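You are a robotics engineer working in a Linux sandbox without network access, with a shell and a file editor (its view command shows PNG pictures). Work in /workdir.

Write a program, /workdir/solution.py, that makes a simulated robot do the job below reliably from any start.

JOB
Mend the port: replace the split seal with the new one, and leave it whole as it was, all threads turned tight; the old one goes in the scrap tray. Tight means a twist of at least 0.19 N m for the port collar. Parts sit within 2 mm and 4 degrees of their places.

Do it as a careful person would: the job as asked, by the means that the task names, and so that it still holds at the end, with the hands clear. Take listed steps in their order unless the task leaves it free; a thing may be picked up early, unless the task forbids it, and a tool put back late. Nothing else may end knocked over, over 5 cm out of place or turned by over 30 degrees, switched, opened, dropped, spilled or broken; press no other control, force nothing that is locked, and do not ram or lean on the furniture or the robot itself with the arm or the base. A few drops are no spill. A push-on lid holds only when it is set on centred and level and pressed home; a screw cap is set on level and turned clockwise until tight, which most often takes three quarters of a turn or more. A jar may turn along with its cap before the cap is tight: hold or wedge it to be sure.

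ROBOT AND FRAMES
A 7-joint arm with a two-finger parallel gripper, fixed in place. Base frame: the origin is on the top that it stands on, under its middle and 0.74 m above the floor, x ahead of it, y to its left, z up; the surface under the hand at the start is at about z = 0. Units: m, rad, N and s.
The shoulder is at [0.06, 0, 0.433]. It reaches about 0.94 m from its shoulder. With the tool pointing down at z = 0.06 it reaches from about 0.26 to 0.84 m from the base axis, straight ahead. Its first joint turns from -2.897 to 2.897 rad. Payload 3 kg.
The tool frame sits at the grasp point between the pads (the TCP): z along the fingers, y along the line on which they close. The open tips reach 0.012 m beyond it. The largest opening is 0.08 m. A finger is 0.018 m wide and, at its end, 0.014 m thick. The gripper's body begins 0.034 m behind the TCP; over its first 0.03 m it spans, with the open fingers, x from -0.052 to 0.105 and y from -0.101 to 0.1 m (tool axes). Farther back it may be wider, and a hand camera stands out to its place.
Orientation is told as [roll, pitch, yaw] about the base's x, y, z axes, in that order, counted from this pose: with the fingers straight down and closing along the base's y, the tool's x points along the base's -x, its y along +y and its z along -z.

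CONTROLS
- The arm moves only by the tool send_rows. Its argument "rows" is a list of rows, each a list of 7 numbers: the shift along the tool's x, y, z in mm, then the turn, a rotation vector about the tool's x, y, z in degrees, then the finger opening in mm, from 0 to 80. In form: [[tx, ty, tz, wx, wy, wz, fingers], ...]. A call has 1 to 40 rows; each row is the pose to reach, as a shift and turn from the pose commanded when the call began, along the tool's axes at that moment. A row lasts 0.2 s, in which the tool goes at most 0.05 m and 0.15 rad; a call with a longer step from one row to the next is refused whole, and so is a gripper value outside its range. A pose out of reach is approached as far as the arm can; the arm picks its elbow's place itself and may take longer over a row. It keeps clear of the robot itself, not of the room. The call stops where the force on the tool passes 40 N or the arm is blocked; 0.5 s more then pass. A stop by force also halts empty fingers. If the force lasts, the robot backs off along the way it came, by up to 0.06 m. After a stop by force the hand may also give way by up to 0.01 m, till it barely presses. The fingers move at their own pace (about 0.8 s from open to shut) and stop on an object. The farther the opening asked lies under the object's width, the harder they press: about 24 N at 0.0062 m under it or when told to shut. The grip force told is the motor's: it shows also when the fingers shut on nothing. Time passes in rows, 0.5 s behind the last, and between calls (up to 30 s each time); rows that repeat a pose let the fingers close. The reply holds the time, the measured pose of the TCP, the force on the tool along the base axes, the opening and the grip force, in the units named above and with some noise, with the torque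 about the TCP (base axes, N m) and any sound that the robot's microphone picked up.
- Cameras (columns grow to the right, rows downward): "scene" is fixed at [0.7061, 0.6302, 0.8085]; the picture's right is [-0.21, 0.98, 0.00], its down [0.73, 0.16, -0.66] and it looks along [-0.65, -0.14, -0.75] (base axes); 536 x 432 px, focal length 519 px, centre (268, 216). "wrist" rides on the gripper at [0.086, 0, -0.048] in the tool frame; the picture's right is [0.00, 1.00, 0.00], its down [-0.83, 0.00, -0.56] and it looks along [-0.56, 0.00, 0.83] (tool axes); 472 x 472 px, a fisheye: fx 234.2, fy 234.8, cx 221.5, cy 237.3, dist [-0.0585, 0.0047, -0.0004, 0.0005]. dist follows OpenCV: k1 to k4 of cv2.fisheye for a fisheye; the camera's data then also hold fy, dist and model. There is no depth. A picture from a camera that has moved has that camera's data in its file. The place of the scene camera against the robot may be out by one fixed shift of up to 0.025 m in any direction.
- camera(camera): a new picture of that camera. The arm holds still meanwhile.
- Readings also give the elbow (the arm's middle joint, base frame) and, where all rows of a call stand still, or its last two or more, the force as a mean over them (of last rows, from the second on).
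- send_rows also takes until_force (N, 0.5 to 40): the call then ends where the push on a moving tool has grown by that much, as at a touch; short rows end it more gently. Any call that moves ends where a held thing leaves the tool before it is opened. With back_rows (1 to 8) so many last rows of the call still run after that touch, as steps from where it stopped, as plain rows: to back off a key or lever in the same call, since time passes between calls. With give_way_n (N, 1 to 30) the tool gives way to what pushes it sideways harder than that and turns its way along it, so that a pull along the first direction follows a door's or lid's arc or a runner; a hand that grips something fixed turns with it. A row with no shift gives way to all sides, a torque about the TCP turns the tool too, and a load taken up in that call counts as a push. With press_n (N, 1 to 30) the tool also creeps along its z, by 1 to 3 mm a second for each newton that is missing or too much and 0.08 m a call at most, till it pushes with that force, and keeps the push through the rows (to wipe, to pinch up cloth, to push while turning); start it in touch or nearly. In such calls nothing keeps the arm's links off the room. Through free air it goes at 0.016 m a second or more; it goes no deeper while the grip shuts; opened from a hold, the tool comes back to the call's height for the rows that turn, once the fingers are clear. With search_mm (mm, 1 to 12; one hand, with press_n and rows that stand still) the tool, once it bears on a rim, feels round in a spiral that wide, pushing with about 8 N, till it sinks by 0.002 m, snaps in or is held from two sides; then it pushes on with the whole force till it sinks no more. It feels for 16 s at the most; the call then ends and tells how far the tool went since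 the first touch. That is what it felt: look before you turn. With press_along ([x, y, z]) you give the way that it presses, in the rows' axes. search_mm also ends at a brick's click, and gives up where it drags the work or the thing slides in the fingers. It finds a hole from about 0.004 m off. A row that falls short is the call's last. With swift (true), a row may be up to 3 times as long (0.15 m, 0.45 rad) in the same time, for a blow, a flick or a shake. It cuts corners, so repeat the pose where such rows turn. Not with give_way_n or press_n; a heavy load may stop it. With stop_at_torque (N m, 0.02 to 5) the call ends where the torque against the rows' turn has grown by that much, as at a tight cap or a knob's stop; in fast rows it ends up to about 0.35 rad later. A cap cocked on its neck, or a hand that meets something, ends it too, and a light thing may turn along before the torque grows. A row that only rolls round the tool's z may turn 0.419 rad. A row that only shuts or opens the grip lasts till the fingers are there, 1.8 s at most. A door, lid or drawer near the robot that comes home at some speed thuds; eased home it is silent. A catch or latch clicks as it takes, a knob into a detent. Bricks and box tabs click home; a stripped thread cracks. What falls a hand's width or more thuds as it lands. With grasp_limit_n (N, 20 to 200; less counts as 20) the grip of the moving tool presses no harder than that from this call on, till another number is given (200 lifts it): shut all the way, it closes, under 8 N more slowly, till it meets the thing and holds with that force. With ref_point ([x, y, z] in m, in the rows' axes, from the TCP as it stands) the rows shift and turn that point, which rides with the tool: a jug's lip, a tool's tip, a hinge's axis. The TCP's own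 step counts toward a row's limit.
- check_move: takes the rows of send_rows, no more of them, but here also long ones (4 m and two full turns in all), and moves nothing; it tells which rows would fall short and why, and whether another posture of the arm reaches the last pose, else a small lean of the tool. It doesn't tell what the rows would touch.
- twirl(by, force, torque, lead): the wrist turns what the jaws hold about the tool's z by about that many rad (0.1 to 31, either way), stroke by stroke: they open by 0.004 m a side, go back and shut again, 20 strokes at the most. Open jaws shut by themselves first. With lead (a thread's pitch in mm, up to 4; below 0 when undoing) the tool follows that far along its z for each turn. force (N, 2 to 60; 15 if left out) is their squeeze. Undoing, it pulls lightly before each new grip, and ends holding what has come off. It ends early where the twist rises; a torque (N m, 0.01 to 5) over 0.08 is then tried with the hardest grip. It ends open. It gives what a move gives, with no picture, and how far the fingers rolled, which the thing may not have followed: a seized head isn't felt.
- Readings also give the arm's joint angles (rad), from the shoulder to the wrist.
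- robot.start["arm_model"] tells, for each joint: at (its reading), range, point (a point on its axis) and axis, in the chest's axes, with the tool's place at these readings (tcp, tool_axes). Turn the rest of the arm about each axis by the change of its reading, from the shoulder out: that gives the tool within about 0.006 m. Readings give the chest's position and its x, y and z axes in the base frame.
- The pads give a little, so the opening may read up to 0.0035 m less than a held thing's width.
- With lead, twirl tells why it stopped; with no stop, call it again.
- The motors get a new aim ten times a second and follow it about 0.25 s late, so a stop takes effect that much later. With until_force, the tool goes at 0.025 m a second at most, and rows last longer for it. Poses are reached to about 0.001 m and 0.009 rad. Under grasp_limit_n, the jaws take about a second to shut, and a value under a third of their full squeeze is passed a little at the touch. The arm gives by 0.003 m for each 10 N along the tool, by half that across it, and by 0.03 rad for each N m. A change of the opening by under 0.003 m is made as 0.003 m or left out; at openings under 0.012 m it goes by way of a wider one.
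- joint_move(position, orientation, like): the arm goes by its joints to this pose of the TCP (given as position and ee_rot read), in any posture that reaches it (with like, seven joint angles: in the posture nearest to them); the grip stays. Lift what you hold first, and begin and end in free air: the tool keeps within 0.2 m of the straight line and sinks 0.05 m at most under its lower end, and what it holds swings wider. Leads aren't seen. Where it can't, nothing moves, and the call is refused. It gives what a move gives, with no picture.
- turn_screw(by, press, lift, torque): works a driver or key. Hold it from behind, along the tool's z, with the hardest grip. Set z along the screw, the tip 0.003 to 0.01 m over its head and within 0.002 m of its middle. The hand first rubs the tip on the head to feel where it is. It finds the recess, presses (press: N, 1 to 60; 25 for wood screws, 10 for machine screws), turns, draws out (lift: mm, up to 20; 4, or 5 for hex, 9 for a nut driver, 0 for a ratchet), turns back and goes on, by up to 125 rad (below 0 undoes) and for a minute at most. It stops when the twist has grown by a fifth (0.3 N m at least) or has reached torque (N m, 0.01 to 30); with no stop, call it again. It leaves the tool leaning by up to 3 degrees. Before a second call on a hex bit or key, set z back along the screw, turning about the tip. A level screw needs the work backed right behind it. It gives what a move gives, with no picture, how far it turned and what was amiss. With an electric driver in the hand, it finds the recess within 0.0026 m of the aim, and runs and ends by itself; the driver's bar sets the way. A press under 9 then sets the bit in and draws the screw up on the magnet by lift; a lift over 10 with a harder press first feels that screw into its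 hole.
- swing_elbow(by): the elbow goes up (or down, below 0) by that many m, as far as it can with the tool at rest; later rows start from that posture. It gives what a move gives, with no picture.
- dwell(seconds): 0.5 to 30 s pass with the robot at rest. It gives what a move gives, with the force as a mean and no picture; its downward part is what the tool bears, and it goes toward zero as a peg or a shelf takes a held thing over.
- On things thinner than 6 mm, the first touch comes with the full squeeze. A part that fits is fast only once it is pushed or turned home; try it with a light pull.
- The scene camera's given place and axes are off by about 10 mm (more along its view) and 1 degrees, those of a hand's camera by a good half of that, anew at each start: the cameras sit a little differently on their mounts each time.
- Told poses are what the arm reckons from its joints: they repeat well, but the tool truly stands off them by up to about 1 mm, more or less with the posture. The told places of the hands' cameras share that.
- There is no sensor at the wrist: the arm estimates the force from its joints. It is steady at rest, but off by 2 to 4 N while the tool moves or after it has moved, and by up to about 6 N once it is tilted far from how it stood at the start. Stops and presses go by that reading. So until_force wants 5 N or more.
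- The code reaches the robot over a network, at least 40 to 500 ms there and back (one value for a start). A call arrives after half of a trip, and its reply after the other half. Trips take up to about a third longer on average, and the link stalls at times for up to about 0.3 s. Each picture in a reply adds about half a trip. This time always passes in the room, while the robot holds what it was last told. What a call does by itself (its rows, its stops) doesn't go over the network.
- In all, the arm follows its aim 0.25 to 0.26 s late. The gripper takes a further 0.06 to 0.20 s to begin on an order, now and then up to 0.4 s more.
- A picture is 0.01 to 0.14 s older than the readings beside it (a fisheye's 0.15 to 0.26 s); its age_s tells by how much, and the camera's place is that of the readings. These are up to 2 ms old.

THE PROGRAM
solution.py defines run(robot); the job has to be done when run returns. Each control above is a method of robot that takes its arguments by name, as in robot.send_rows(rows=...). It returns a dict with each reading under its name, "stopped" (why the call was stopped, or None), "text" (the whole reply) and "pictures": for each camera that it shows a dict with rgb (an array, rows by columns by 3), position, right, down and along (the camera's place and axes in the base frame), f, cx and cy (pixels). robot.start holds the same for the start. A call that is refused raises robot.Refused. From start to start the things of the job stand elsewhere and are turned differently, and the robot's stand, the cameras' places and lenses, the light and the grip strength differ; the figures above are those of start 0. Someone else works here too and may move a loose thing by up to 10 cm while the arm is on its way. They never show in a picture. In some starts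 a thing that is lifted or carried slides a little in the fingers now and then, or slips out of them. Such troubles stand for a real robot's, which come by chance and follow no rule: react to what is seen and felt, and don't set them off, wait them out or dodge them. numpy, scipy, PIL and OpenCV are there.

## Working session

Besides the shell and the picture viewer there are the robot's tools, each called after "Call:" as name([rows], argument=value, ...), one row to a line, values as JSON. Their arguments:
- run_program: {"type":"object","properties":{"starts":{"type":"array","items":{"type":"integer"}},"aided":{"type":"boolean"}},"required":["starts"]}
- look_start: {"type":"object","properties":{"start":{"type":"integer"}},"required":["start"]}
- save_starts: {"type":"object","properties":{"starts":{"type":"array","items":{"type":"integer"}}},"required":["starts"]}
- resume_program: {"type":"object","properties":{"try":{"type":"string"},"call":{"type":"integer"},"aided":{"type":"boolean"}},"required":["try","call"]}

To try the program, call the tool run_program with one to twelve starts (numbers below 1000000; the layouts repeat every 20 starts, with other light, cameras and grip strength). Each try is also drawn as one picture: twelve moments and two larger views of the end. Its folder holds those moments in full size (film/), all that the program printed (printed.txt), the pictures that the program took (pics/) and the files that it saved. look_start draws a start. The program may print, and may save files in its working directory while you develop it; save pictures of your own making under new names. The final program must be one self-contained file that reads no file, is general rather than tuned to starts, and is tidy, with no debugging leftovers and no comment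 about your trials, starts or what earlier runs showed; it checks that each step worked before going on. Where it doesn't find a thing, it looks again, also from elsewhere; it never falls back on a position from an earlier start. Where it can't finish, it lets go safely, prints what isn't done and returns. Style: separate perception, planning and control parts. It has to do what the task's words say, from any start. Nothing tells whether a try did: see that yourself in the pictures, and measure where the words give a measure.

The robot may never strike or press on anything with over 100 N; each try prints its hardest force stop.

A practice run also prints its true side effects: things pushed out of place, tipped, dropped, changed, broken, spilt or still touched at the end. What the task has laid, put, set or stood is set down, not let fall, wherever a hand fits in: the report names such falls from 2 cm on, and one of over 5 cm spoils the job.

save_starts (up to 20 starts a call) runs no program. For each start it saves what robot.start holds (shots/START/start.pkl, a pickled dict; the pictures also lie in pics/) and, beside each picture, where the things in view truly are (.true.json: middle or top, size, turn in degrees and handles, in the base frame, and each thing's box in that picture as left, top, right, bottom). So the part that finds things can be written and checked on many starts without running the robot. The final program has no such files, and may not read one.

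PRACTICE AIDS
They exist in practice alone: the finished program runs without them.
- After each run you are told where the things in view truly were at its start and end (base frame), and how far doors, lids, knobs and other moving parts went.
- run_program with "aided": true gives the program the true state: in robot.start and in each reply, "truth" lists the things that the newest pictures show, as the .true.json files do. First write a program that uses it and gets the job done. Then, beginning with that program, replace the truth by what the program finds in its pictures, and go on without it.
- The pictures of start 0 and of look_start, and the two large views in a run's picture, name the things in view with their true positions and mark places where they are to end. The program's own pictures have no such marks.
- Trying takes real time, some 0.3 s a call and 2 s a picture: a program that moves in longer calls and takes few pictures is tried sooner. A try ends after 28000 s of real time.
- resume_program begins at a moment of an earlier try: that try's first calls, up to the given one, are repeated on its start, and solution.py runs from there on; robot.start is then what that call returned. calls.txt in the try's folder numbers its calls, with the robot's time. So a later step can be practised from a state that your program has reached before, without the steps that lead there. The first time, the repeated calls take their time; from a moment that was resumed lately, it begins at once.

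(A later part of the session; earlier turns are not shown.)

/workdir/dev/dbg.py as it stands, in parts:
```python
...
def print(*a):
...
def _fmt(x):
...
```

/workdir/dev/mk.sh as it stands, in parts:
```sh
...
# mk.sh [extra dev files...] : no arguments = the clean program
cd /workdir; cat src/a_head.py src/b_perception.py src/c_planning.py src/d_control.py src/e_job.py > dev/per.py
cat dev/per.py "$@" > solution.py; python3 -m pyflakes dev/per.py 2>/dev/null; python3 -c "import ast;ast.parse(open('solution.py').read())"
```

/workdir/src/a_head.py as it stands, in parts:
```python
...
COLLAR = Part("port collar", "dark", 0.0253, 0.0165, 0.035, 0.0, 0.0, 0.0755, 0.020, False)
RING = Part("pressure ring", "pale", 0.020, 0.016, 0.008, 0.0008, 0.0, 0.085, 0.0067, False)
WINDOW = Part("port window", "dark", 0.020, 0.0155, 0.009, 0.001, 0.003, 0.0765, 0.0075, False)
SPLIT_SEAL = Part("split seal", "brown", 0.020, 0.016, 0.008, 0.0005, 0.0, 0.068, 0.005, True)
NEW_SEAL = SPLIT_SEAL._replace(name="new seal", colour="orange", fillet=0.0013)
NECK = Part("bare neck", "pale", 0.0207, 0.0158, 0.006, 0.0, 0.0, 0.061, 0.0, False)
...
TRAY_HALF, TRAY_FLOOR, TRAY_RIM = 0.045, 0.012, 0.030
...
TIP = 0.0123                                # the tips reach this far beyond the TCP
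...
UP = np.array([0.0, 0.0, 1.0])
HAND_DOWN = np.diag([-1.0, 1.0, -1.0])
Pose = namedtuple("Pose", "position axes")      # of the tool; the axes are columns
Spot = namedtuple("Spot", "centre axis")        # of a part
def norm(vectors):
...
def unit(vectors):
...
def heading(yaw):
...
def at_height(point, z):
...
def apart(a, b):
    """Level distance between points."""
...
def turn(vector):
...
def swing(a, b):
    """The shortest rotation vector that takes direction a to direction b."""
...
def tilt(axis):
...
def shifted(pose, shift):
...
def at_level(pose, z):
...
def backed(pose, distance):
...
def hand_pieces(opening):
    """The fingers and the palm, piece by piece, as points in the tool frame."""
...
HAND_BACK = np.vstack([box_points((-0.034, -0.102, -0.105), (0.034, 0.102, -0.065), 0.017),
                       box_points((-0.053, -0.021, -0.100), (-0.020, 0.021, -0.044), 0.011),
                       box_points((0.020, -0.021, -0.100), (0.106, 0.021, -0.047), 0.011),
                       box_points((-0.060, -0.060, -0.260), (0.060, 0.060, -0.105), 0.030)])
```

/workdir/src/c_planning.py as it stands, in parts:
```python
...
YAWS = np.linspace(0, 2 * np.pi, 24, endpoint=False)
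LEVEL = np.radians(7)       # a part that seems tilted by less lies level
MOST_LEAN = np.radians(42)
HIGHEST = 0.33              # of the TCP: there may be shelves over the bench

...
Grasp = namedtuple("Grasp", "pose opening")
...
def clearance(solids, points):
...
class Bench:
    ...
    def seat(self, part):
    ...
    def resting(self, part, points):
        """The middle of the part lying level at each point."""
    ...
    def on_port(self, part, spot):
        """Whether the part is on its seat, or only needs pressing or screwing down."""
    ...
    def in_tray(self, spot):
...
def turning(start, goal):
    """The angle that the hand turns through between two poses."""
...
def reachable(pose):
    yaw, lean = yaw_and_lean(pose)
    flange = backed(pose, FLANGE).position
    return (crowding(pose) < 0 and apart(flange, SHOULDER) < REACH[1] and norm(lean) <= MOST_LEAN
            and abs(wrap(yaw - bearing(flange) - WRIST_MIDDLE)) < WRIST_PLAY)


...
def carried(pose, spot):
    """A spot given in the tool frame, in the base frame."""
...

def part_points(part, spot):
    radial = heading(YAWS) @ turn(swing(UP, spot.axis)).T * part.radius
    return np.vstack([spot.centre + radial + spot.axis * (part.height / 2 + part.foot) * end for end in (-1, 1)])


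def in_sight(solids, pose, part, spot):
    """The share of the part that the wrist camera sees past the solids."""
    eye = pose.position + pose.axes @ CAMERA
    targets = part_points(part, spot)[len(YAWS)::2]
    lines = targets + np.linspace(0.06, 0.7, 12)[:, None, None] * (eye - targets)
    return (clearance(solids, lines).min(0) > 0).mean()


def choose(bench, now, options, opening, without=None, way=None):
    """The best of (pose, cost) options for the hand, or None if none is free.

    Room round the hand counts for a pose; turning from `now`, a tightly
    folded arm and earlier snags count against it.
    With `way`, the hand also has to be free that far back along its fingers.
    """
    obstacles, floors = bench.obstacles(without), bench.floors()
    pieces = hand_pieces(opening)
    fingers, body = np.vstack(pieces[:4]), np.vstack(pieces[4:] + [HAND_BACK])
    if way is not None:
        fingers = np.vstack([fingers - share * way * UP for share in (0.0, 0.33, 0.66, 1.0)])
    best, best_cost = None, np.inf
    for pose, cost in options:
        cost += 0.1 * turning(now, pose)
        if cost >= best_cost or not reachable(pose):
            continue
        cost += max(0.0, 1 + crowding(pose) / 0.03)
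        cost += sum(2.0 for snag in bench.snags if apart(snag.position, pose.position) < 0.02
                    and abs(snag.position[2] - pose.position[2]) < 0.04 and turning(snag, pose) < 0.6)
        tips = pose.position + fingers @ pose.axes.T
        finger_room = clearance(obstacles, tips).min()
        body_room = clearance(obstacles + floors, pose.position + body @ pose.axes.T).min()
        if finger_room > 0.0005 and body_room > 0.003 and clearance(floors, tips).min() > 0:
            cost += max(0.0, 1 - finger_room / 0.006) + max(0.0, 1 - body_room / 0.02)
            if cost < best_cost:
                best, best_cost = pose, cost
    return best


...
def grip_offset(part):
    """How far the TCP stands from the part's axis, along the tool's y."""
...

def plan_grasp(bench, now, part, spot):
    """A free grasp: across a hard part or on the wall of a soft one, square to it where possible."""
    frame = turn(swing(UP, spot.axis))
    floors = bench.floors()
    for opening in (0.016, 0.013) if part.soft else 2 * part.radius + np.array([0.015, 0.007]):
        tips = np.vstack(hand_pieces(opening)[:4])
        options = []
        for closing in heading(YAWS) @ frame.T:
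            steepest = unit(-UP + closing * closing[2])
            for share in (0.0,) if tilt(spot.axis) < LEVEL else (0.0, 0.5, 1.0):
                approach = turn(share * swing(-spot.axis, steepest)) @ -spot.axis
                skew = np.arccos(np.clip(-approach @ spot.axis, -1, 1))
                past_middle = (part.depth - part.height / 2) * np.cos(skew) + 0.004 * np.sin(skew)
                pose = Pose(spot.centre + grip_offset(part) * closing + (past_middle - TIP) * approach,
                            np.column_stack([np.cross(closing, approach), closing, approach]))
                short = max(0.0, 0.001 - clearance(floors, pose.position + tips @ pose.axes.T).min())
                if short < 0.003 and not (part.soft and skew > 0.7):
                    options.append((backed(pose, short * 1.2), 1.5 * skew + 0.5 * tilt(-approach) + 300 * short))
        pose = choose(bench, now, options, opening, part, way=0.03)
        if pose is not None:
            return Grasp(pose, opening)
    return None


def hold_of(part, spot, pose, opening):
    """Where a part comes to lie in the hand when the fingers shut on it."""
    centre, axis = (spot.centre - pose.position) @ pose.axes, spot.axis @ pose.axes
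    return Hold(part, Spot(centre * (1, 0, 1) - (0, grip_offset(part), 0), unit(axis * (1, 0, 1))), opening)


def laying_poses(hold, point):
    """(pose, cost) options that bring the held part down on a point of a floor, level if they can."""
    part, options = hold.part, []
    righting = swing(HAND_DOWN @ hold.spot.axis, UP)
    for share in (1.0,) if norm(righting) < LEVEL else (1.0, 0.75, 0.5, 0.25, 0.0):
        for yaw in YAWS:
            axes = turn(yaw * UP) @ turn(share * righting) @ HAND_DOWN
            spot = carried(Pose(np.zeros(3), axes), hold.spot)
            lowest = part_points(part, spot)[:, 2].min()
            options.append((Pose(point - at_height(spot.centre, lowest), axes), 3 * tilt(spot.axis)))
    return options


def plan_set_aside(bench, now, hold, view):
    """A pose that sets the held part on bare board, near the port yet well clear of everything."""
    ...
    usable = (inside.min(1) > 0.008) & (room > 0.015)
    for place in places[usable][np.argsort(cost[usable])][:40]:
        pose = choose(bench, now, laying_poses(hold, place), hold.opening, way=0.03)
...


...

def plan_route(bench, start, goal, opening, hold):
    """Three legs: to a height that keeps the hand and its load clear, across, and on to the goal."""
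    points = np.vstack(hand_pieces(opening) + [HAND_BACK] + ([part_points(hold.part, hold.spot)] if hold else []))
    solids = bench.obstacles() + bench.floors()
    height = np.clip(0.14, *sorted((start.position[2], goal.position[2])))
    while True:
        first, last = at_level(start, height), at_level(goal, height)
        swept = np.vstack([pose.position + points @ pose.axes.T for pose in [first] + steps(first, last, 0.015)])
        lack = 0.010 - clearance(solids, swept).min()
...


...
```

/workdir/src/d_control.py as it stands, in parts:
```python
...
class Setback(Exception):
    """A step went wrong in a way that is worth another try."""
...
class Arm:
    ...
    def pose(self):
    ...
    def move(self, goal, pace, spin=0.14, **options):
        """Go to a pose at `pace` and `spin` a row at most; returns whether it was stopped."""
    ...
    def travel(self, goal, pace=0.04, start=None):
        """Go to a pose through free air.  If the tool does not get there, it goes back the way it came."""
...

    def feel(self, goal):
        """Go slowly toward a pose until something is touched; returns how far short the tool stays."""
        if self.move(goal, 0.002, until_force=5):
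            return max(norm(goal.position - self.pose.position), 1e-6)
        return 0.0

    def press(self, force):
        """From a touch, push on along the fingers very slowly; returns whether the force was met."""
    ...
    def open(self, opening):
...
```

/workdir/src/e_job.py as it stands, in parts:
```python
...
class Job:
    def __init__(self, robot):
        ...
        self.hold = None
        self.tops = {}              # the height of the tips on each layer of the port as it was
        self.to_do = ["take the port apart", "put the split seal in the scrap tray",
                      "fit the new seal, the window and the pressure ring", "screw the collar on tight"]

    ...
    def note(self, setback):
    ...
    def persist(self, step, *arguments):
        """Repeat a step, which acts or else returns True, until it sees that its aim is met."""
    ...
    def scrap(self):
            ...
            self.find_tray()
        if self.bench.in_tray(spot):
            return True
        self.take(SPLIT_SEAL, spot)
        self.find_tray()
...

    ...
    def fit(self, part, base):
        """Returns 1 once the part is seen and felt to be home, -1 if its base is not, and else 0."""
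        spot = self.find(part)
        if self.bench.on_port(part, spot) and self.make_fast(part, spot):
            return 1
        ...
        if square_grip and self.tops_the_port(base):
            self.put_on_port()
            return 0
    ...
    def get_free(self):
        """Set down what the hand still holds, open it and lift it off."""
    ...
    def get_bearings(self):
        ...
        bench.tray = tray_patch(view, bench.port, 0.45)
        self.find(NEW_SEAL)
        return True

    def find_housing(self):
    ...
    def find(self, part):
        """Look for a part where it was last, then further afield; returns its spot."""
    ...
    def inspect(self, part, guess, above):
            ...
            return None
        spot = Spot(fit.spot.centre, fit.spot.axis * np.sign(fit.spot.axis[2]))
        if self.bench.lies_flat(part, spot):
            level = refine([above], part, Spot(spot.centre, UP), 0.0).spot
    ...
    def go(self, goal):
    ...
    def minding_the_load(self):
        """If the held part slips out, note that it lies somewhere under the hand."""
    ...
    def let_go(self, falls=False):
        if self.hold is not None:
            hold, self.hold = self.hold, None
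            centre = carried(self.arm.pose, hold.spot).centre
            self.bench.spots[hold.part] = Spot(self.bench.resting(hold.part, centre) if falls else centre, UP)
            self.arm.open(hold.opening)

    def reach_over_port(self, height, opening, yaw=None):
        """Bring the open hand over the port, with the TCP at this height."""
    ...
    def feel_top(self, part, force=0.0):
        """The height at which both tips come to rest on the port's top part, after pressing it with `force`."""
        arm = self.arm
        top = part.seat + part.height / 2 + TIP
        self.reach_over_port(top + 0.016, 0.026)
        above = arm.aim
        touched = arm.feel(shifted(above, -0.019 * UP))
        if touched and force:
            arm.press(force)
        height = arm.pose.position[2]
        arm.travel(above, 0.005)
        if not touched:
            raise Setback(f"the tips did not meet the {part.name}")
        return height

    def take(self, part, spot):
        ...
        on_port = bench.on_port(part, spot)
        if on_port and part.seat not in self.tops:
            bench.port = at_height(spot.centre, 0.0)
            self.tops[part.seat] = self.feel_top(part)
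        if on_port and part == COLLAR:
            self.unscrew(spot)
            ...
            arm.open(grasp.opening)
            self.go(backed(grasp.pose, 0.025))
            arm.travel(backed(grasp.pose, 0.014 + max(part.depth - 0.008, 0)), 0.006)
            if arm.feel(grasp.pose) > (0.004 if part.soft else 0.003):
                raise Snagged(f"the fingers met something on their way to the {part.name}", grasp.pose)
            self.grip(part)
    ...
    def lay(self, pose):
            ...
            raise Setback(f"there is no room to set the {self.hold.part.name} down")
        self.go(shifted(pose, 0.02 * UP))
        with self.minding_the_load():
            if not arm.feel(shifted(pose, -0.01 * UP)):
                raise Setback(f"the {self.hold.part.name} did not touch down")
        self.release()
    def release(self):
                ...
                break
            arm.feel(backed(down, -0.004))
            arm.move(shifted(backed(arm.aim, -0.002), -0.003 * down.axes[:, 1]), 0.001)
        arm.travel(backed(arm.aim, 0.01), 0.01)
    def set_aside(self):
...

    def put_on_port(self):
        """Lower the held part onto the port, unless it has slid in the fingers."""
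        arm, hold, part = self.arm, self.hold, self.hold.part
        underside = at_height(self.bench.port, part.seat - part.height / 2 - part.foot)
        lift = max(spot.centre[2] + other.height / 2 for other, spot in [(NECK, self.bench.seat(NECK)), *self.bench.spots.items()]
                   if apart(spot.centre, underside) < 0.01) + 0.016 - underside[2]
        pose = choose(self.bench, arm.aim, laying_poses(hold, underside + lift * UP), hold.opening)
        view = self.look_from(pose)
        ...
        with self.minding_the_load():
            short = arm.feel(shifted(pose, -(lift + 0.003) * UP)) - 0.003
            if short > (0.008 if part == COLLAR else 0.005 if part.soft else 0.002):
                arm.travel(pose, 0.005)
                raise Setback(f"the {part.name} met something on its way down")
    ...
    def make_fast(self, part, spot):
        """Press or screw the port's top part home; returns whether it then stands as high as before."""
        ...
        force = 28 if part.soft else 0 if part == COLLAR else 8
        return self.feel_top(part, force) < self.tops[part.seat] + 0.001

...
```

```bash
cd /workdir
python3 - <<'E'
import re
def sub(path, old, new, n=1):
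    s=open(path).read(); assert s.count(old)>=1, (path, old); 
    if n==1: assert s.count(old)==1, (path, old, s.count(old))
    open(path,'w').write(s.replace(old,new))
A,B,C,D,E=['src/'+f for f in ('a_head.py','b_perception.py','c_planning.py','d_control.py','e_job.py')]
sub(D,'''    def feel(self, goal):
        """Go slowly toward a pose until something is touched; returns how far short the tool stays."""
        if self.move(goal, 0.002, until_force=5):
            return max(norm(goal.position - self.pose.position), 1e-6)
        return 0.0
''','''    def feel(self, goal, expected=0.0):
        """Go slowly toward a pose until something is touched; returns how far short the tool stays.

        The force reading is noisy, so a touch more than `expected` short counts only if it comes again.
        """
        short = np.inf
        while self.move(goal, 0.002, until_force=5):
            before, short = short, max(norm(goal.position - self.pose.position), 1e-6)
            if short < expected or before - short < 0.002:
                return short
        return 0.0
''')
sub(C,'''    """Three legs: to a height that keeps the hand and its load clear, across, and on to the goal."""
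    points = np.vstack(hand_pieces(opening) + [HAND_BACK] + ([part_points(hold.part, hold.spot)] if hold else []))
''','''    """Three legs: to a height that keeps the hand and its load clear, across, and on to the goal.

    The load stays clear even if it slides down to the tips.
    """
    load = [part_points(hold.part, hold.spot) + slide * UP for slide in (0.0, hold.part.depth)] if hold else []
    points = np.vstack(hand_pieces(opening) + [HAND_BACK] + load)
''')
sub(E,'''        self.tops = {}              # the height of the tips on each layer of the port as it was
''','''        self.fallen = set()         # parts that have slipped out and not been set down since
        self.height_error = None    # of the arm's reckoning, felt on the port as it was
''')
sub(E,'''        if self.bench.in_tray(spot):
            return True
''','''        if self.bench.in_tray(spot) and SPLIT_SEAL not in self.fallen:
            return True
''')
sub(E,'''        if self.bench.on_port(part, spot) and self.make_fast(part, spot):''','''        if self.bench.on_port(part, spot) and part not in self.fallen and self.make_fast(part, spot):''')
sub(E,'''            hold, self.hold = self.hold, None
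            centre = carried(self.arm.pose, hold.spot).centre
            self.bench.spots[hold.part] = Spot(self.bench.resting(hold.part, centre) if falls else centre, UP)
            self.arm.open(hold.opening)
''','''            hold, self.hold = self.hold, None
            spot = carried(self.arm.pose, hold.spot)
            self.bench.spots[hold.part] = Spot(self.bench.resting(hold.part, spot.centre), UP) if falls else spot
            self.fallen = self.fallen | {hold.part} if falls else self.fallen - {hold.part}
            self.arm.open(hold.opening)
''')
sub(E,'''        """The height at which both tips come to rest on the port's top part, after pressing it with `force`."""
        arm = self.arm
        top = part.seat + part.height / 2 + TIP
        self.reach_over_port(top + 0.016, 0.026)
        above = arm.aim
        touched = arm.feel(shifted(above, -0.019 * UP))
        if touched and force:
            arm.press(force)
        height = arm.pose.position[2]
''','''        """How far the port's top part stands proud under both tips, after pressing it with `force`."""
        arm = self.arm
        top = part.seat + part.height / 2 + part.foot + TIP
        self.reach_over_port(top + 0.016, 0.026)
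        above = arm.aim
        touched = arm.feel(at_level(above, top - 0.006), 0.0075)
        if touched and force:
            arm.press(force)
        proud = arm.pose.position[2] - top
''')
sub(E,'''            raise Setback(f"the tips did not meet the {part.name}")
        return height
''','''            raise Setback(f"the tips did not meet the {part.name}")
        return proud
''')
sub(E,'''        if on_port and part.seat not in self.tops:
            bench.port = at_height(spot.centre, 0.0)
            self.tops[part.seat] = self.feel_top(part)
''','''        if self.height_error is None:
            self.height_error = self.feel_top(part) if on_port else 0.0
''')
sub(E,'''            self.go(backed(grasp.pose, 0.025))
            arm.travel(backed(grasp.pose, 0.014 + max(part.depth - 0.008, 0)), 0.006)
            if arm.feel(grasp.pose) > (0.004 if part.soft else 0.003):
''','''            self.go(backed(grasp.pose, part.depth + 0.018))
            arm.travel(backed(grasp.pose, part.depth + 0.008), 0.006)
            if arm.feel(grasp.pose, 0.003) > (0.004 if part.soft else 0.003):
''')
sub(E,'''        self.go(shifted(pose, 0.02 * UP))
        with self.minding_the_load():
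            if not arm.feel(shifted(pose, -0.01 * UP)):
''','''        self.go(shifted(pose, (self.hold.part.depth + 0.012) * UP))
        with self.minding_the_load():
            if not arm.feel(shifted(pose, -0.01 * UP), 0.012):
''')
sub(E,'''            arm.feel(backed(down, -0.004))
''','''            arm.feel(backed(down, -0.004), 0.006)
''')
sub(E,'''        lift = max(spot.centre[2] + other.height / 2 for other, spot in [(NECK, self.bench.seat(NECK)), *self.bench.spots.items()]
                   if apart(spot.centre, underside) < 0.01) + 0.016 - underside[2]
''','''        lift = base.seat + base.height / 2 + base.foot + part.depth + 0.011 - underside[2]
''')
sub(E,'''    def put_on_port(self):
        """Lower the held part onto the port, unless it has slid in the fingers."""''','''    def put_on_port(self, base):
        """Lower the held part onto the port's top part, unless it has slid in the fingers."""''')
sub(E,"self.put_on_port()","self.put_on_port(base)")
sub(E,'''            short = arm.feel(shifted(pose, -(lift + 0.003) * UP)) - 0.003
            if short > (0.008 if part == COLLAR else 0.005 if part.soft else 0.002):
''','''            allowed = 0.003 + (0.008 if part == COLLAR else 0.005 if part.soft else 0.002)
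            if arm.feel(shifted(pose, -(lift + 0.003) * UP), allowed) > allowed:
''')
sub(E,"return self.feel_top(part, force) < self.tops[part.seat] + 0.001","return self.feel_top(part, force) < self.height_error + 0.001")
E
grep -n "lift" src/e_job.py | head -20; python3 dev/calls.py 029_start16 282 288; python3 - <<'E'
import pickle
L=pickle.load(open('/workdir/runs/029_start16/log.pkl','rb'))
for i in (284,286,321): print([ (t['name'],t.get('centre'),t.get('tilt')) for t in L[i][1].get('truth',[]) if 'seal' in t['name'] or 'teal' in t['name']])
E
```

```text
101:        """Set down what the hand still holds, open it and lift it off."""
330:            if on_port and part.soft and not self.lifts_off():
342:    def lifts_off(self):
353:        """Bring the held part down at a pose until it touches, let go and lift the hand off."""
384:        lift = base.seat + base.height / 2 + base.foot + part.depth + 0.011 - underside[2]
385:        pose = choose(self.bench, arm.aim, laying_poses(hold, underside + lift * UP), hold.opening)
396:            if arm.feel(shifted(pose, -(lift + 0.003) * UP), allowed) > allowed:
425:        """Turn the collar off its thread; ends holding it, a little lifted."""
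435:                if self.lifts_off():
282 put_on_port send  n4 [86.7  16.55 -0.03 -0.09 -0.   -0.08  0.  ] -> [ 276.6 -507.3  121.1] yaw0.782 F[ 0.3 -0.7  0. ] M[0.14 0.25 0.03] gap5.0 
283 put_on_port send  n2 [-0.27  0.07 25.79 -0.09 -0.   -0.08  0.  ] -> [ 277.3 -506.4   95.7] yaw0.792 F[0.1 0.1 0.4] M[-0.12 -0.04  0.16] gap5.0 
284 put_on_port dwel {'seconds': 0.5} -> [ 277.3 -506.4   95.2] yaw0.791 F[ 0.29  0.4  -0.03] M[-0.13  0.01  0.13] gap5.0 
285 put_on_port came {'camera': 'wrist'}
286 feel send {'until_force': 5} n10 [ 0.18 -0.01 19.16 -0.05  0.    0.15  0.  ] -> [ 277.5 -506.2   84.7] yaw0.791 F[0.  0.5 1. ] M[-0.07 -0.02  0.19] gap5.0 stopped in row 8: the 
287 put_on_port send  n3 [  0.75  -0.06 -10.6    0.     0.     0.32   0.  ] -> [ 276.4 -507.2   95.5] yaw0.782 F[-1.2 -0.2 -0.2] M[ 0.06 -0.03  0.05] gap5.0 
288 lay send  n5 [-97.44  61.95   0.     0.     0.    -0.08   0.  ] -> [ 301.9 -394.7   95.8] yaw0.782 F[-1.8 -0.4  0.8] M[-0.09 -0.16  0.06] gap5.0 
[('new seal', [0.29, -0.519, 0.082], 0), ('teal dive housing', [0.29, -0.519, 0.039], 0)]
[('new seal', [0.29, -0.519, 0.071], 0), ('split seal', [0.264, -0.72, 0.016], 0), ('teal dive housing', [0.29, -0.519, 0.039], 0)]
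[('new seal', [0.289, -0.519, 0.071], 1), ('split seal', [0.264, -0.72, 0.016], 0), ('teal dive housing', [0.29, -0.519, 0.039], 0)]
```

```bash
cd /workdir; cat > dev/ed.py <<'E'
def sub(path, old, new, n=1):
    s=open(path).read(); assert s.count(old)>=1, (path, old)
    if n==1: assert s.count(old)==1, (path, old, s.count(old))
    open(path,'w').write(s.replace(old,new))
def between(path, start, end, new):
    s=open(path).read(); i=s.index(start); j=s.index(end,i+1); open(path,'w').write(s[:i]+new+s[j:])
A,B,C,D,E=['/workdir/src/'+f for f in ('a_head.py','b_perception.py','c_planning.py','d_control.py','e_job.py')]
E
PYTHONPATH=dev python3 - <<'EOF'
from ed import *
sub(E,'''        if self.height_error is None:
            self.height_error = self.feel_top(part) if on_port else 0.0
''','')
sub(E,"self.height_error = None    #","self.height_error = 0.0     #")
sub(E,'''        self.find(NEW_SEAL)
        return True
''','''        self.height_error = self.feel_top(COLLAR)
        self.find(NEW_SEAL)
        return True
''')
sub(E,"0.005 if part.soft else 0.002)","0.006 if part.soft else 0.002)")
sub(C,"MOST_LEAN = np.radians(42)\n","LEANS = np.radians(np.arange(0, 57, 7))\n")
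sub(C,"norm(lean) <= MOST_LEAN","norm(lean) < LEANS[-1] + 0.01")
between(C,"def part_points(","def in_sight(",'''def radials(axis):
    """Directions all round an axis, beginning with a level one."""
    level = heading(np.arctan2(axis[1], axis[0]) + np.pi / 2)
    return np.outer(np.cos(YAWS), level) + np.outer(np.sin(YAWS), np.cross(axis, level))


def part_points(part, spot):
    rim_points = spot.centre + part.radius * radials(spot.axis)
    return np.vstack([rim_points + spot.axis * (part.height / 2 + part.foot) * end for end in (-1, 1)])


''')
sub(C,'''    targets = part_points(part, spot)[len(YAWS)::2]
''','''    targets = part_points(part, spot)[::2]
    targets = targets[np.argsort(-targets[:, 2])[:len(targets) // 2]]
''')
sub(C,'''    for pose, cost in options:
        cost += 0.1 * turning(now, pose)
''','''    for pose, cost in sorted(options, key=lambda option: option[1]):
        if cost >= best_cost:
            break
        cost += 0.1 * turning(now, pose)
''')
between(C,"def plan_grasp(","def hold_of(",'''def approaches(axis, closing):
    """Directions for fingers that close along a line: down the part's axis or, if that is tilted, any."""
    steepest = unit(-UP + closing * closing[2])
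    leans = [] if tilt(axis) < LEVEL else np.union1d(LEANS, -LEANS)
    return [-axis] + [turn(lean * closing) @ steepest for lean in leans]


def plan_grasp(bench, now, part, spot):
    """A free grasp: across a hard part or on the wall of a soft one, and as square to its top as can be."""
    floors = bench.floors()
    for opening in (0.016, 0.013) if part.soft else 2 * part.radius + np.array([0.015, 0.007]):
        tips = np.vstack(hand_pieces(opening)[:4])
        options = []
        for closing in radials(spot.axis):
            for approach in approaches(spot.axis, closing):
                skew = np.arccos(np.clip(-approach @ spot.axis, -1, 1))
                past_middle = (part.depth - part.height / 2) * abs(np.cos(skew)) + 0.008 * np.sin(skew)
                pose = Pose(spot.centre + grip_offset(part) * closing + (past_middle - TIP) * approach,
                            np.column_stack([np.cross(closing, approach), closing, approach]))
                lack = 0.001 - clearance(floors, pose.position + tips @ pose.axes.T).min()
                short = max(0.0, lack) / max(-approach[2], 0.1)
                if past_middle - short > 0.001 - part.height / 2 * abs(np.cos(skew)) and short < 0.003 + past_middle:
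                    options.append((backed(pose, short), 2.5 * skew + 0.5 * tilt(-approach) + 50 * short))
        pose = choose(bench, now, options, opening, part, way=0.03)
        if pose is not None:
            return Grasp(pose, opening)
    return None


''')
between(C,"def laying_poses(","def plan_set_aside(",'''def laying_poses(hold, point, cost=0.0):
    """(pose, cost) options that bring the held part down on a point of a floor, as upright as can be."""
    righting = swing(HAND_DOWN @ hold.spot.axis, UP)
    options = []
    for lean in {norm(righting)} if norm(righting) < LEVEL else set(np.minimum(LEANS, norm(righting))):
        axes = turn(lean * unit(righting)) @ HAND_DOWN
        spot = carried(Pose(np.zeros(3), axes), hold.spot)
        bottom = at_height(spot.centre, part_points(hold.part, spot)[:, 2].min())
        options += [(Pose(point - spin @ bottom, spin @ axes), cost + 4 * tilt(spot.axis))
                    for spin in turn(np.outer(YAWS, UP))]
    return options


''')
between(C,"    for place in places[usable]","def plan_route(",'''    best = np.flatnonzero(usable)[np.argsort(cost[usable])][:40]
    options = [option for index in best for option in laying_poses(hold, places[index], 20 * cost[index])]
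    return choose(bench, now, options, hold.opening, way=0.03)


def plan_scrap(bench, now, hold):
    """A pose that lays the held part in the tray, in its middle if that can be reached."""
    middle = at_height(bench.tray.centre, TRAY_FLOOR)
    options = laying_poses(hold, middle)
    for offset in 0.012 * heading(YAWS[::3]):
        options += laying_poses(hold, middle + offset, 0.5)
    return choose(bench, now, options, hold.opening, way=0.03)


''')
sub(E,'''        spot = Spot(fit.spot.centre, fit.spot.axis * np.sign(fit.spot.axis[2]))
''','''        spot = Spot(fit.spot.centre, fit.spot.axis * np.sign(fit.spot.axis @ (guess.axis if part in (COLLAR, WINDOW) else UP)))
''')
EOF
cat > dev/flip.py <<'E'

def _flip_run(self):
    self.persist(self.get_bearings)
    for part in (COLLAR, RING, WINDOW):
        self.persist(self.lay_aside, part)
    for part in (COLLAR, WINDOW):
        spot=self.find(part); sign=-1
        for k in range(3):
            try:
                s=Spot(spot.centre,-spot.axis) if k==0 else spot
                print('ROUND',part.name,k,_fmt(s))
                self.take(part,s); print('  hold',self.hold.spot)
                self.set_aside(); print('  laid',_fmt(self.bench.spots[part]))
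            except Setback as e:
                self.note(e); self.get_free()
            try: spot=self.find(part)
            except Unfinished as e: print(str(e)); break
            print('SEEN',_fmt(spot),_T[part.name])
            if tilt(spot.axis)<0.2 or tilt(spot.axis)>2.9 and k>0: break
Job.run=_flip_run
E
dev/mk.sh dev/dbg.py dev/flip.py
```

```text
(no output)
```

Call:
run_program(starts=[1,4,17], aided=true)

```text
start 1: the program ran to its end; ended at 683 s after 415 calls; force stops 0; side effects: none; picture: runs/030_start1/film.png
truly, at the start (base frame, m): new seal middle [0.365, 0.251, 0.012], turned -165.0 degrees; port window middle [0.52, 0.19, 0.076], turned 0.0 degrees; silver pressure ring middle [0.52, 0.19, 0.085], turned 0.0 degrees; port collar middle [0.52, 0.19, 0.076], turned 0.0 degrees; scrap tray top [0.72, 0.165, 0.012], turned 0.0 degrees; teal dive housing middle [0.52, 0.19, 0.039], turned 0.0 degrees; housing repair board middle [0.52, 0.195, 0.008], turned 0.0 degrees; scrap tray middle [0.72, 0.165, 0.019], turned 0.0 degrees
truly, at the end (base frame, m): new seal middle [0.365, 0.251, 0.012], turned -165.0 degrees; port window middle [0.626, 0.162, 0.015], turned -119.0 degrees; silver pressure ring middle [0.633, 0.265, 0.012], turned -60.0 degrees; port collar middle [0.4, 0.184, 0.026], turned -113.0 degrees; split seal middle [0.52, 0.19, 0.068], turned 0.0 degrees; scrap tray top [0.72, 0.165, 0.012], turned 0.0 degrees; teal dive housing middle [0.52, 0.19, 0.039], turned 0.0 degrees; scrap tray middle [0.72, 0.165, 0.019], turned 0.0 degrees; housing repair board middle [0.52, 0.195, 0.008], turned 0.0 degrees; housing port leaflet middle [0.605, 0.473, 0.133], turned 2.0 degrees
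ROUND port collar 0 [395.2 166.   25.5] t180.0
Trying again: a pose was out of reach.
Trying again: a move was refused (row 1 steps farther than a row can; nothing moved).
Trying again: a pose was out of reach.
Trying again: a pose was out of reach.
Trying again: a pose was out of reach.
Trying again: a pose was out of reach.
Trying again: a pose was out of reach.
Trying again: a pose was out of reach.
Trying again: a pose was out of reach.
Trying again: a pose was out of reach.
Trying again: a pose was out of reach.
Trying again: a pose was out of reach.
SEEN [398.8 137.   32.7] t86.2 {'name': 'port collar', 'centre': [0.4, 0.136, 0.034], 'size': [0.051, 0.051, 0.035], 'yaw': 75.0, 'tilt': 90, 'foot_top_z': [0.001, 0.067]}
ROUND port collar 1 [398.8 137.   32.7] t86.2
SEEN [399.9 184.8  25.5] t0.0 {'name': 'port collar', 'centre': [0.4, 0.184, 0.026], 'size': [0.051, 0.051, 0.035], 'yaw': -113.0, 'tilt': 180, 'foot_top_z': [0.008, 0.043]}
ROUND port window 0 [607.2 115.2  15.5] t180.0
SEEN [619.3 172.   15.5] t179.6 {'name': 'port window', 'centre': [0.62, 0.172, 0.015], 'size': [0.04, 0.04, 0.014], 'yaw': -178.0, 'tilt': 0, 'foot_top_z': [0.008, 0.022]}
ROUND port window 1 [619.3 172.   15.5] t179.6
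SEEN [625.7 162.8  15.1] t178.9 {'name': 'port window', 'centre': [0.626, 0.162, 0.015], 'size': [0.04, 0.04, 0.014], 'yaw': -119.0, 'tilt': 0, 'foot_top_z': [0.008, 0.022]}
Not done: take the port apart; put the split seal in the scrap tray; fit the new seal, the window and the pressure ring; screw the collar on tight.
setbacks 1

start 4: the program ran to its end; ended at 498 s after 302 calls; force stops 0; side effects: none; picture: runs/030_start4/film.png
truly, at the start (base frame, m): new seal middle [0.397, 0.166, 0.012], turned 123.0 degrees; port window middle [0.52, 0.19, 0.076], turned 0.0 degrees; silver pressure ring middle [0.52, 0.19, 0.085], turned 0.0 degrees; port collar middle [0.52, 0.19, 0.076], turned 0.0 degrees; scrap tray top [0.72, 0.165, 0.012], turned 0.0 degrees; teal dive housing middle [0.52, 0.19, 0.039], turned 0.0 degrees; housing repair board middle [0.52, 0.195, 0.008], turned 0.0 degrees; housing port leaflet middle [0.523, 0.451, 0.133], turned -1.0 degrees; scrap tray middle [0.72, 0.165, 0.019], turned 0.0 degrees
truly, at the end (base frame, m): new seal middle [0.397, 0.166, 0.012], turned 123.0 degrees; port window middle [0.618, 0.158, 0.015], turned -57.0 degrees; silver pressure ring middle [0.633, 0.265, 0.012], turned -95.0 degrees; port collar middle [0.396, 0.254, 0.026], turned 90.0 degrees; split seal middle [0.52, 0.191, 0.068], turned 0.0 degrees; scrap tray top [0.72, 0.165, 0.012], turned 0.0 degrees; teal dive housing middle [0.52, 0.191, 0.039], turned 0.0 degrees; scrap tray middle [0.72, 0.165, 0.019], turned 0.0 degrees; housing repair board middle [0.52, 0.195, 0.008], turned 0.0 degrees; housing port leaflet middle [0.523, 0.451, 0.133], turned -1.0 degrees
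ROUND port collar 0 [395.7 254.6  25.5] t180.0
Trying again: a pose was out of reach.
SEEN [395.6 254.6  25.5] t0.0 {'name': 'port collar', 'centre': [0.396, 0.254, 0.026], 'size': [0.051, 0.051, 0.035], 'yaw': 90.0, 'tilt': 0, 'foot_top_z': [0.008, 0.043]}
ROUND port window 0 [607.2 116.   15.5] t180.0
SEEN [621.2 171.   15.2] t178.8 {'name': 'port window', 'centre': [0.621, 0.17, 0.015], 'size': [0.04, 0.04, 0.014], 'yaw': -164.0, 'tilt': 0, 'foot_top_z': [0.008, 0.022]}
ROUND port window 1 [621.2 171.   15.2] t178.8
SEEN [618.5 159.4  15.2] t179.2 {'name': 'port window', 'centre': [0.618, 0.158, 0.015], 'size': [0.04, 0.04, 0.014], 'yaw': -57.0, 'tilt': 0, 'foot_top_z': [0.008, 0.022]}
Not done: take the port apart; put the split seal in the scrap tray; fit the new seal, the window and the pressure ring; screw the collar on tight.
setbacks 1

start 17: the program ran to its end; ended at 784 s after 359 calls; force stops 0; side effects: port collar is still touched; picture: runs/030_start17/film.png
truly, at the start (base frame, m): new seal middle [0.083, 0.39, 0.012], turned 71.0 degrees; port window middle [0.163, 0.573, 0.076], turned 45.0 degrees; silver pressure ring middle [0.163, 0.573, 0.085], turned 45.0 degrees; port collar middle [0.163, 0.573, 0.076], turned 45.0 degrees; scrap tray top [0.322, 0.697, 0.012], turned 45.0 degrees
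truly, at the end (base frame, m): new seal middle [0.141, 0.428, 0.012], turned 76.0 degrees; port window middle [0.288, 0.585, 0.015], turned 15.0 degrees; silver pressure ring middle [0.188, 0.698, 0.012], turned -15.0 degrees; port collar middle [0.076, 0.485, 0.045], turned 5.0 degrees; split seal middle [0.163, 0.572, 0.068], turned 45.0 degrees; scrap tray top [0.322, 0.697, 0.012], turned 45.0 degrees; teal dive housing middle [0.163, 0.572, 0.039], turned 45.0 degrees; housing repair board middle [0.159, 0.576, 0.008], turned 45.0 degrees; housing port leaflet middle [0.001, 0.785, 0.133], turned 47.0 degrees; scrap tray middle [0.322, 0.697, 0.019], turned 45.0 degrees
ROUND port collar 0 [ 75.6 485.3  25.5] t180.0
SEEN [ 71.  475.8  32.8] t88.6 {'name': 'port collar', 'centre': [0.072, 0.476, 0.033], 'size': [0.051, 0.051, 0.035], 'yaw': 30.0, 'tilt': 90, 'foot_top_z': [-0.002, 0.068]}
ROUND port collar 1 [ 71.  475.8  32.8] t88.6
Trying again: the port collar did not touch down.
Trying again: a pose was out of reach.
Trying again: a pose was out of reach.
Trying again: a pose was out of reach.
Trying again: a pose was out of reach.
Trying again: a pose was out of reach.
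Trying again: a pose was out of reach.
Trying again: a pose was out of reach.
Trying again: a pose was out of reach.
Trying again: a pose was out of reach.
Trying again: a pose was out of reach.
Trying again: a pose was out of reach.
Trying again: a pose was out of reach.
Giving up: the hand cannot get free.
Trying again: a pose was out of reach.
Trying again: a pose was out of reach.
Trying again: a pose was out of reach.
Trying again: a pose was out of reach.
Trying again: a pose was out of reach.
Trying again: a pose was out of reach.
Trying again: a pose was out of reach.
Trying again: a pose was out of reach.
Trying again: a pose was out of reach.
Trying again: a pose was out of reach.
Trying again: a pose was out of reach.
Trying again: a pose was out of reach.
The hand could not withdraw: the hand cannot get free.
Not done: take the port apart; put the split seal in the scrap tray; fit the new seal, the window and the pressure ring; screw the collar on tight.
setbacks 1
```

```bash
cd /workdir; grep -n -A40 "ROUND port collar 0" runs/030_start1/trace.txt | grep -v fit_part | cut -c1-170 | head -50; grep -n -A14 "ROUND port collar 1" runs/030_start17/trace.txt | grep -v fit_part | cut -c1-170; python3 - <<'E'
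import pickle
s=pickle.load(open('/workdir/shots/0/start.pkl','rb'))
print(s.keys()); print(s['arm_model'])
E
```

```text
74:ROUND port collar 0 [395.2 166.   25.5] t180.0
75-  [c195 p28] plan_grasp port collar -> [392.3 167.7  29.3] y2.62 l42 | T [396. 165.  26.] t0
76-  [c202 p28] feel  -> 0.0000 
77-[c204 p28] take port collar -> None | T [387. 171.  37.] t0
78-  hold Spot(centre=array([-0.,  0.,  0.]), axis=array([-0.7, -0. ,  0.7]))
79-[c204 p28] plan_set_aside  -> [394.7 149.9  40.3] y1.57 l35 
80-[c211 p28] lay  -> EXC Snagged('a pose was out of reach') 
81-Trying again: a pose was out of reach.
82-  [c211 p28] plan_set_aside  -> [393.3 137.8  40.3] y1.05 l35 
83-  [c216 p28] lay  -> EXC Setback('a move was refused (row 1 steps farther than a row can; nothing moved)') 
84-Trying again: a move was refused (row 1 steps farther than a row can; nothing moved).
85-  [c216 p28] plan_set_aside  -> [393.3 137.8  40.3] y1.05 l35 
86-  [c222 p28] lay  -> EXC Snagged('a pose was out of reach') 
87-Trying again: a pose was out of reach.
88-  [c222 p28] plan_set_aside  -> [395.5 125.   40.3] y1.83 l35 
89-  [c228 p28] lay  -> EXC Snagged('a pose was out of reach') 
90-Trying again: a pose was out of reach.
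91-  [c228 p28] plan_set_aside  -> [406.5 112.5  40.3] y1.31 l35 
92-  [c234 p28] lay  -> EXC Snagged('a pose was out of reach') 
93-Trying again: a pose was out of reach.
94-  [c234 p28] plan_set_aside  -> [393.5 163.2  41.8] y1.05 l28 
95-  [c241 p28] lay  -> EXC Snagged('a pose was out of reach') 
96-Trying again: a pose was out of reach.
97-  [c241 p28] plan_set_aside  -> [392.4 164.7  41.8] y0.26 l28 
98-  [c247 p28] lay  -> EXC Snagged('a pose was out of reach') 
99-Trying again: a pose was out of reach.
100-  [c247 p28] plan_set_aside  -> [420.5 125.   40.3] y1.83 l35 
101-  [c253 p28] lay  -> EXC Snagged('a pose was out of reach') 
102-Trying again: a pose was out of reach.
103-  [c253 p28] plan_set_aside  -> [405.1 113.2  40.3] y0.79 l35 
104-  [c259 p28] lay  -> EXC Snagged('a pose was out of reach') 
105-Trying again: a pose was out of reach.
106-  [c259 p28] plan_set_aside  -> [419.  137.5  40.3] y1.31 l35 
107-  [c265 p28] lay  -> EXC Snagged('a pose was out of reach') 
108-Trying again: a pose was out of reach.
109-  [c265 p28] plan_set_aside  -> [391.9 166.1  40.3] y-0.26 l35 
110-  [c271 p28] lay  -> EXC Snagged('a pose was out of reach') 
111-Trying again: a pose was out of reach.
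112-  [c271 p28] plan_set_aside  -> [406.5 187.5  40.3] y1.31 l35 
113-  [c277 p28] lay  -> EXC Snagged('a pose was out of reach') 
114-Trying again: a pose was out of reach.
93:ROUND port collar 1 [ 71.  475.8  32.8] t88.6
94-  [c245 p33] plan_grasp port collar -> [ 69.2 477.   36.3] y2.03 l31 | T [ 72. 476.  33.] t90
95-  [c251 p33] feel  -> 0.0000 
96-[c253 p33] take port collar -> None | T [ 64. 480.  46.] t90
97-  hold Spot(centre=array([-0.,  0.,  0.]), axis=array([-0.9, -0. , -0.5]))
98-[c253 p33] plan_set_aside  -> [ 75.4 482.8  39.2] y1.83 l28 
99-  [c263 p33] feel  -> 0.0000 
100-[c263 p33] lay  -> EXC Setback('the port collar did not touch down') 
101-Trying again: the port collar did not touch down.
102-  [c263 p33] plan_set_aside  -> [ 75.4 482.8  39.2] y1.83 l28 
103-  [c267 p33] lay  -> EXC Snagged('a pose was out of reach') 
104-Trying again: a pose was out of reach.
105-  [c267 p33] plan_set_aside  -> [ 73.8 483.   39.2] y1.05 l28 
106-  [c271 p33] lay  -> EXC Snagged('a pose was out of reach') 
107-Trying again: a pose was out of reach.
dict_keys(['stopped', 'text', 'time_s', 'position', 'ee_rot', 'contact_force', 'moment', 'finger_gap', 'grip_force', 'joint angles', 'elbow', 'chest position', 'chest axes', 'pictures', 'arm_model'])
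{'at': [1.09973, -0.16162, 0.02461, 2.47907, 0.00593, 0.82467, 1.11823], 'range': [[-2.86234, 2.86234], [-1.72788, 1.72788], [-2.86234, 2.86234], [0.10472, 3.03687], [-2.86234, 2.86234], [-0.57596, 3.12414], [-3.64774, 2.07694]], 'point': [[0.06, 0.0, 0.0], [0.06, 0.0, 0.0], [0.0369, -0.0453, 0.3119], [0.0721, 0.0282, 0.3252], [0.2188, 0.3325, 0.1249], [0.2188, 0.3325, 0.1249], [0.257, 0.4117, 0.0179]], 'axis': [[0.0, 0.0, 1.0], [-0.8911, 0.4538, 0.0], [-0.073, -0.1434, 0.987], [-0.9018, 0.4321, -0.0039], [0.3195, 0.6607, -0.6792], [-0.9001, 0.4357, 0.0004], [-0.0006, -0.0003, -1.0]], 'slides': [False, False, False, False, False, False, False], 'tcp': [0.257, 0.4117, -0.0821], 'tool_axes': [[-1.0, -0.0017, 0.0006], [-0.0017, 1.0, -0.0003], [-0.0006, -0.0003, -1.0]]}
```

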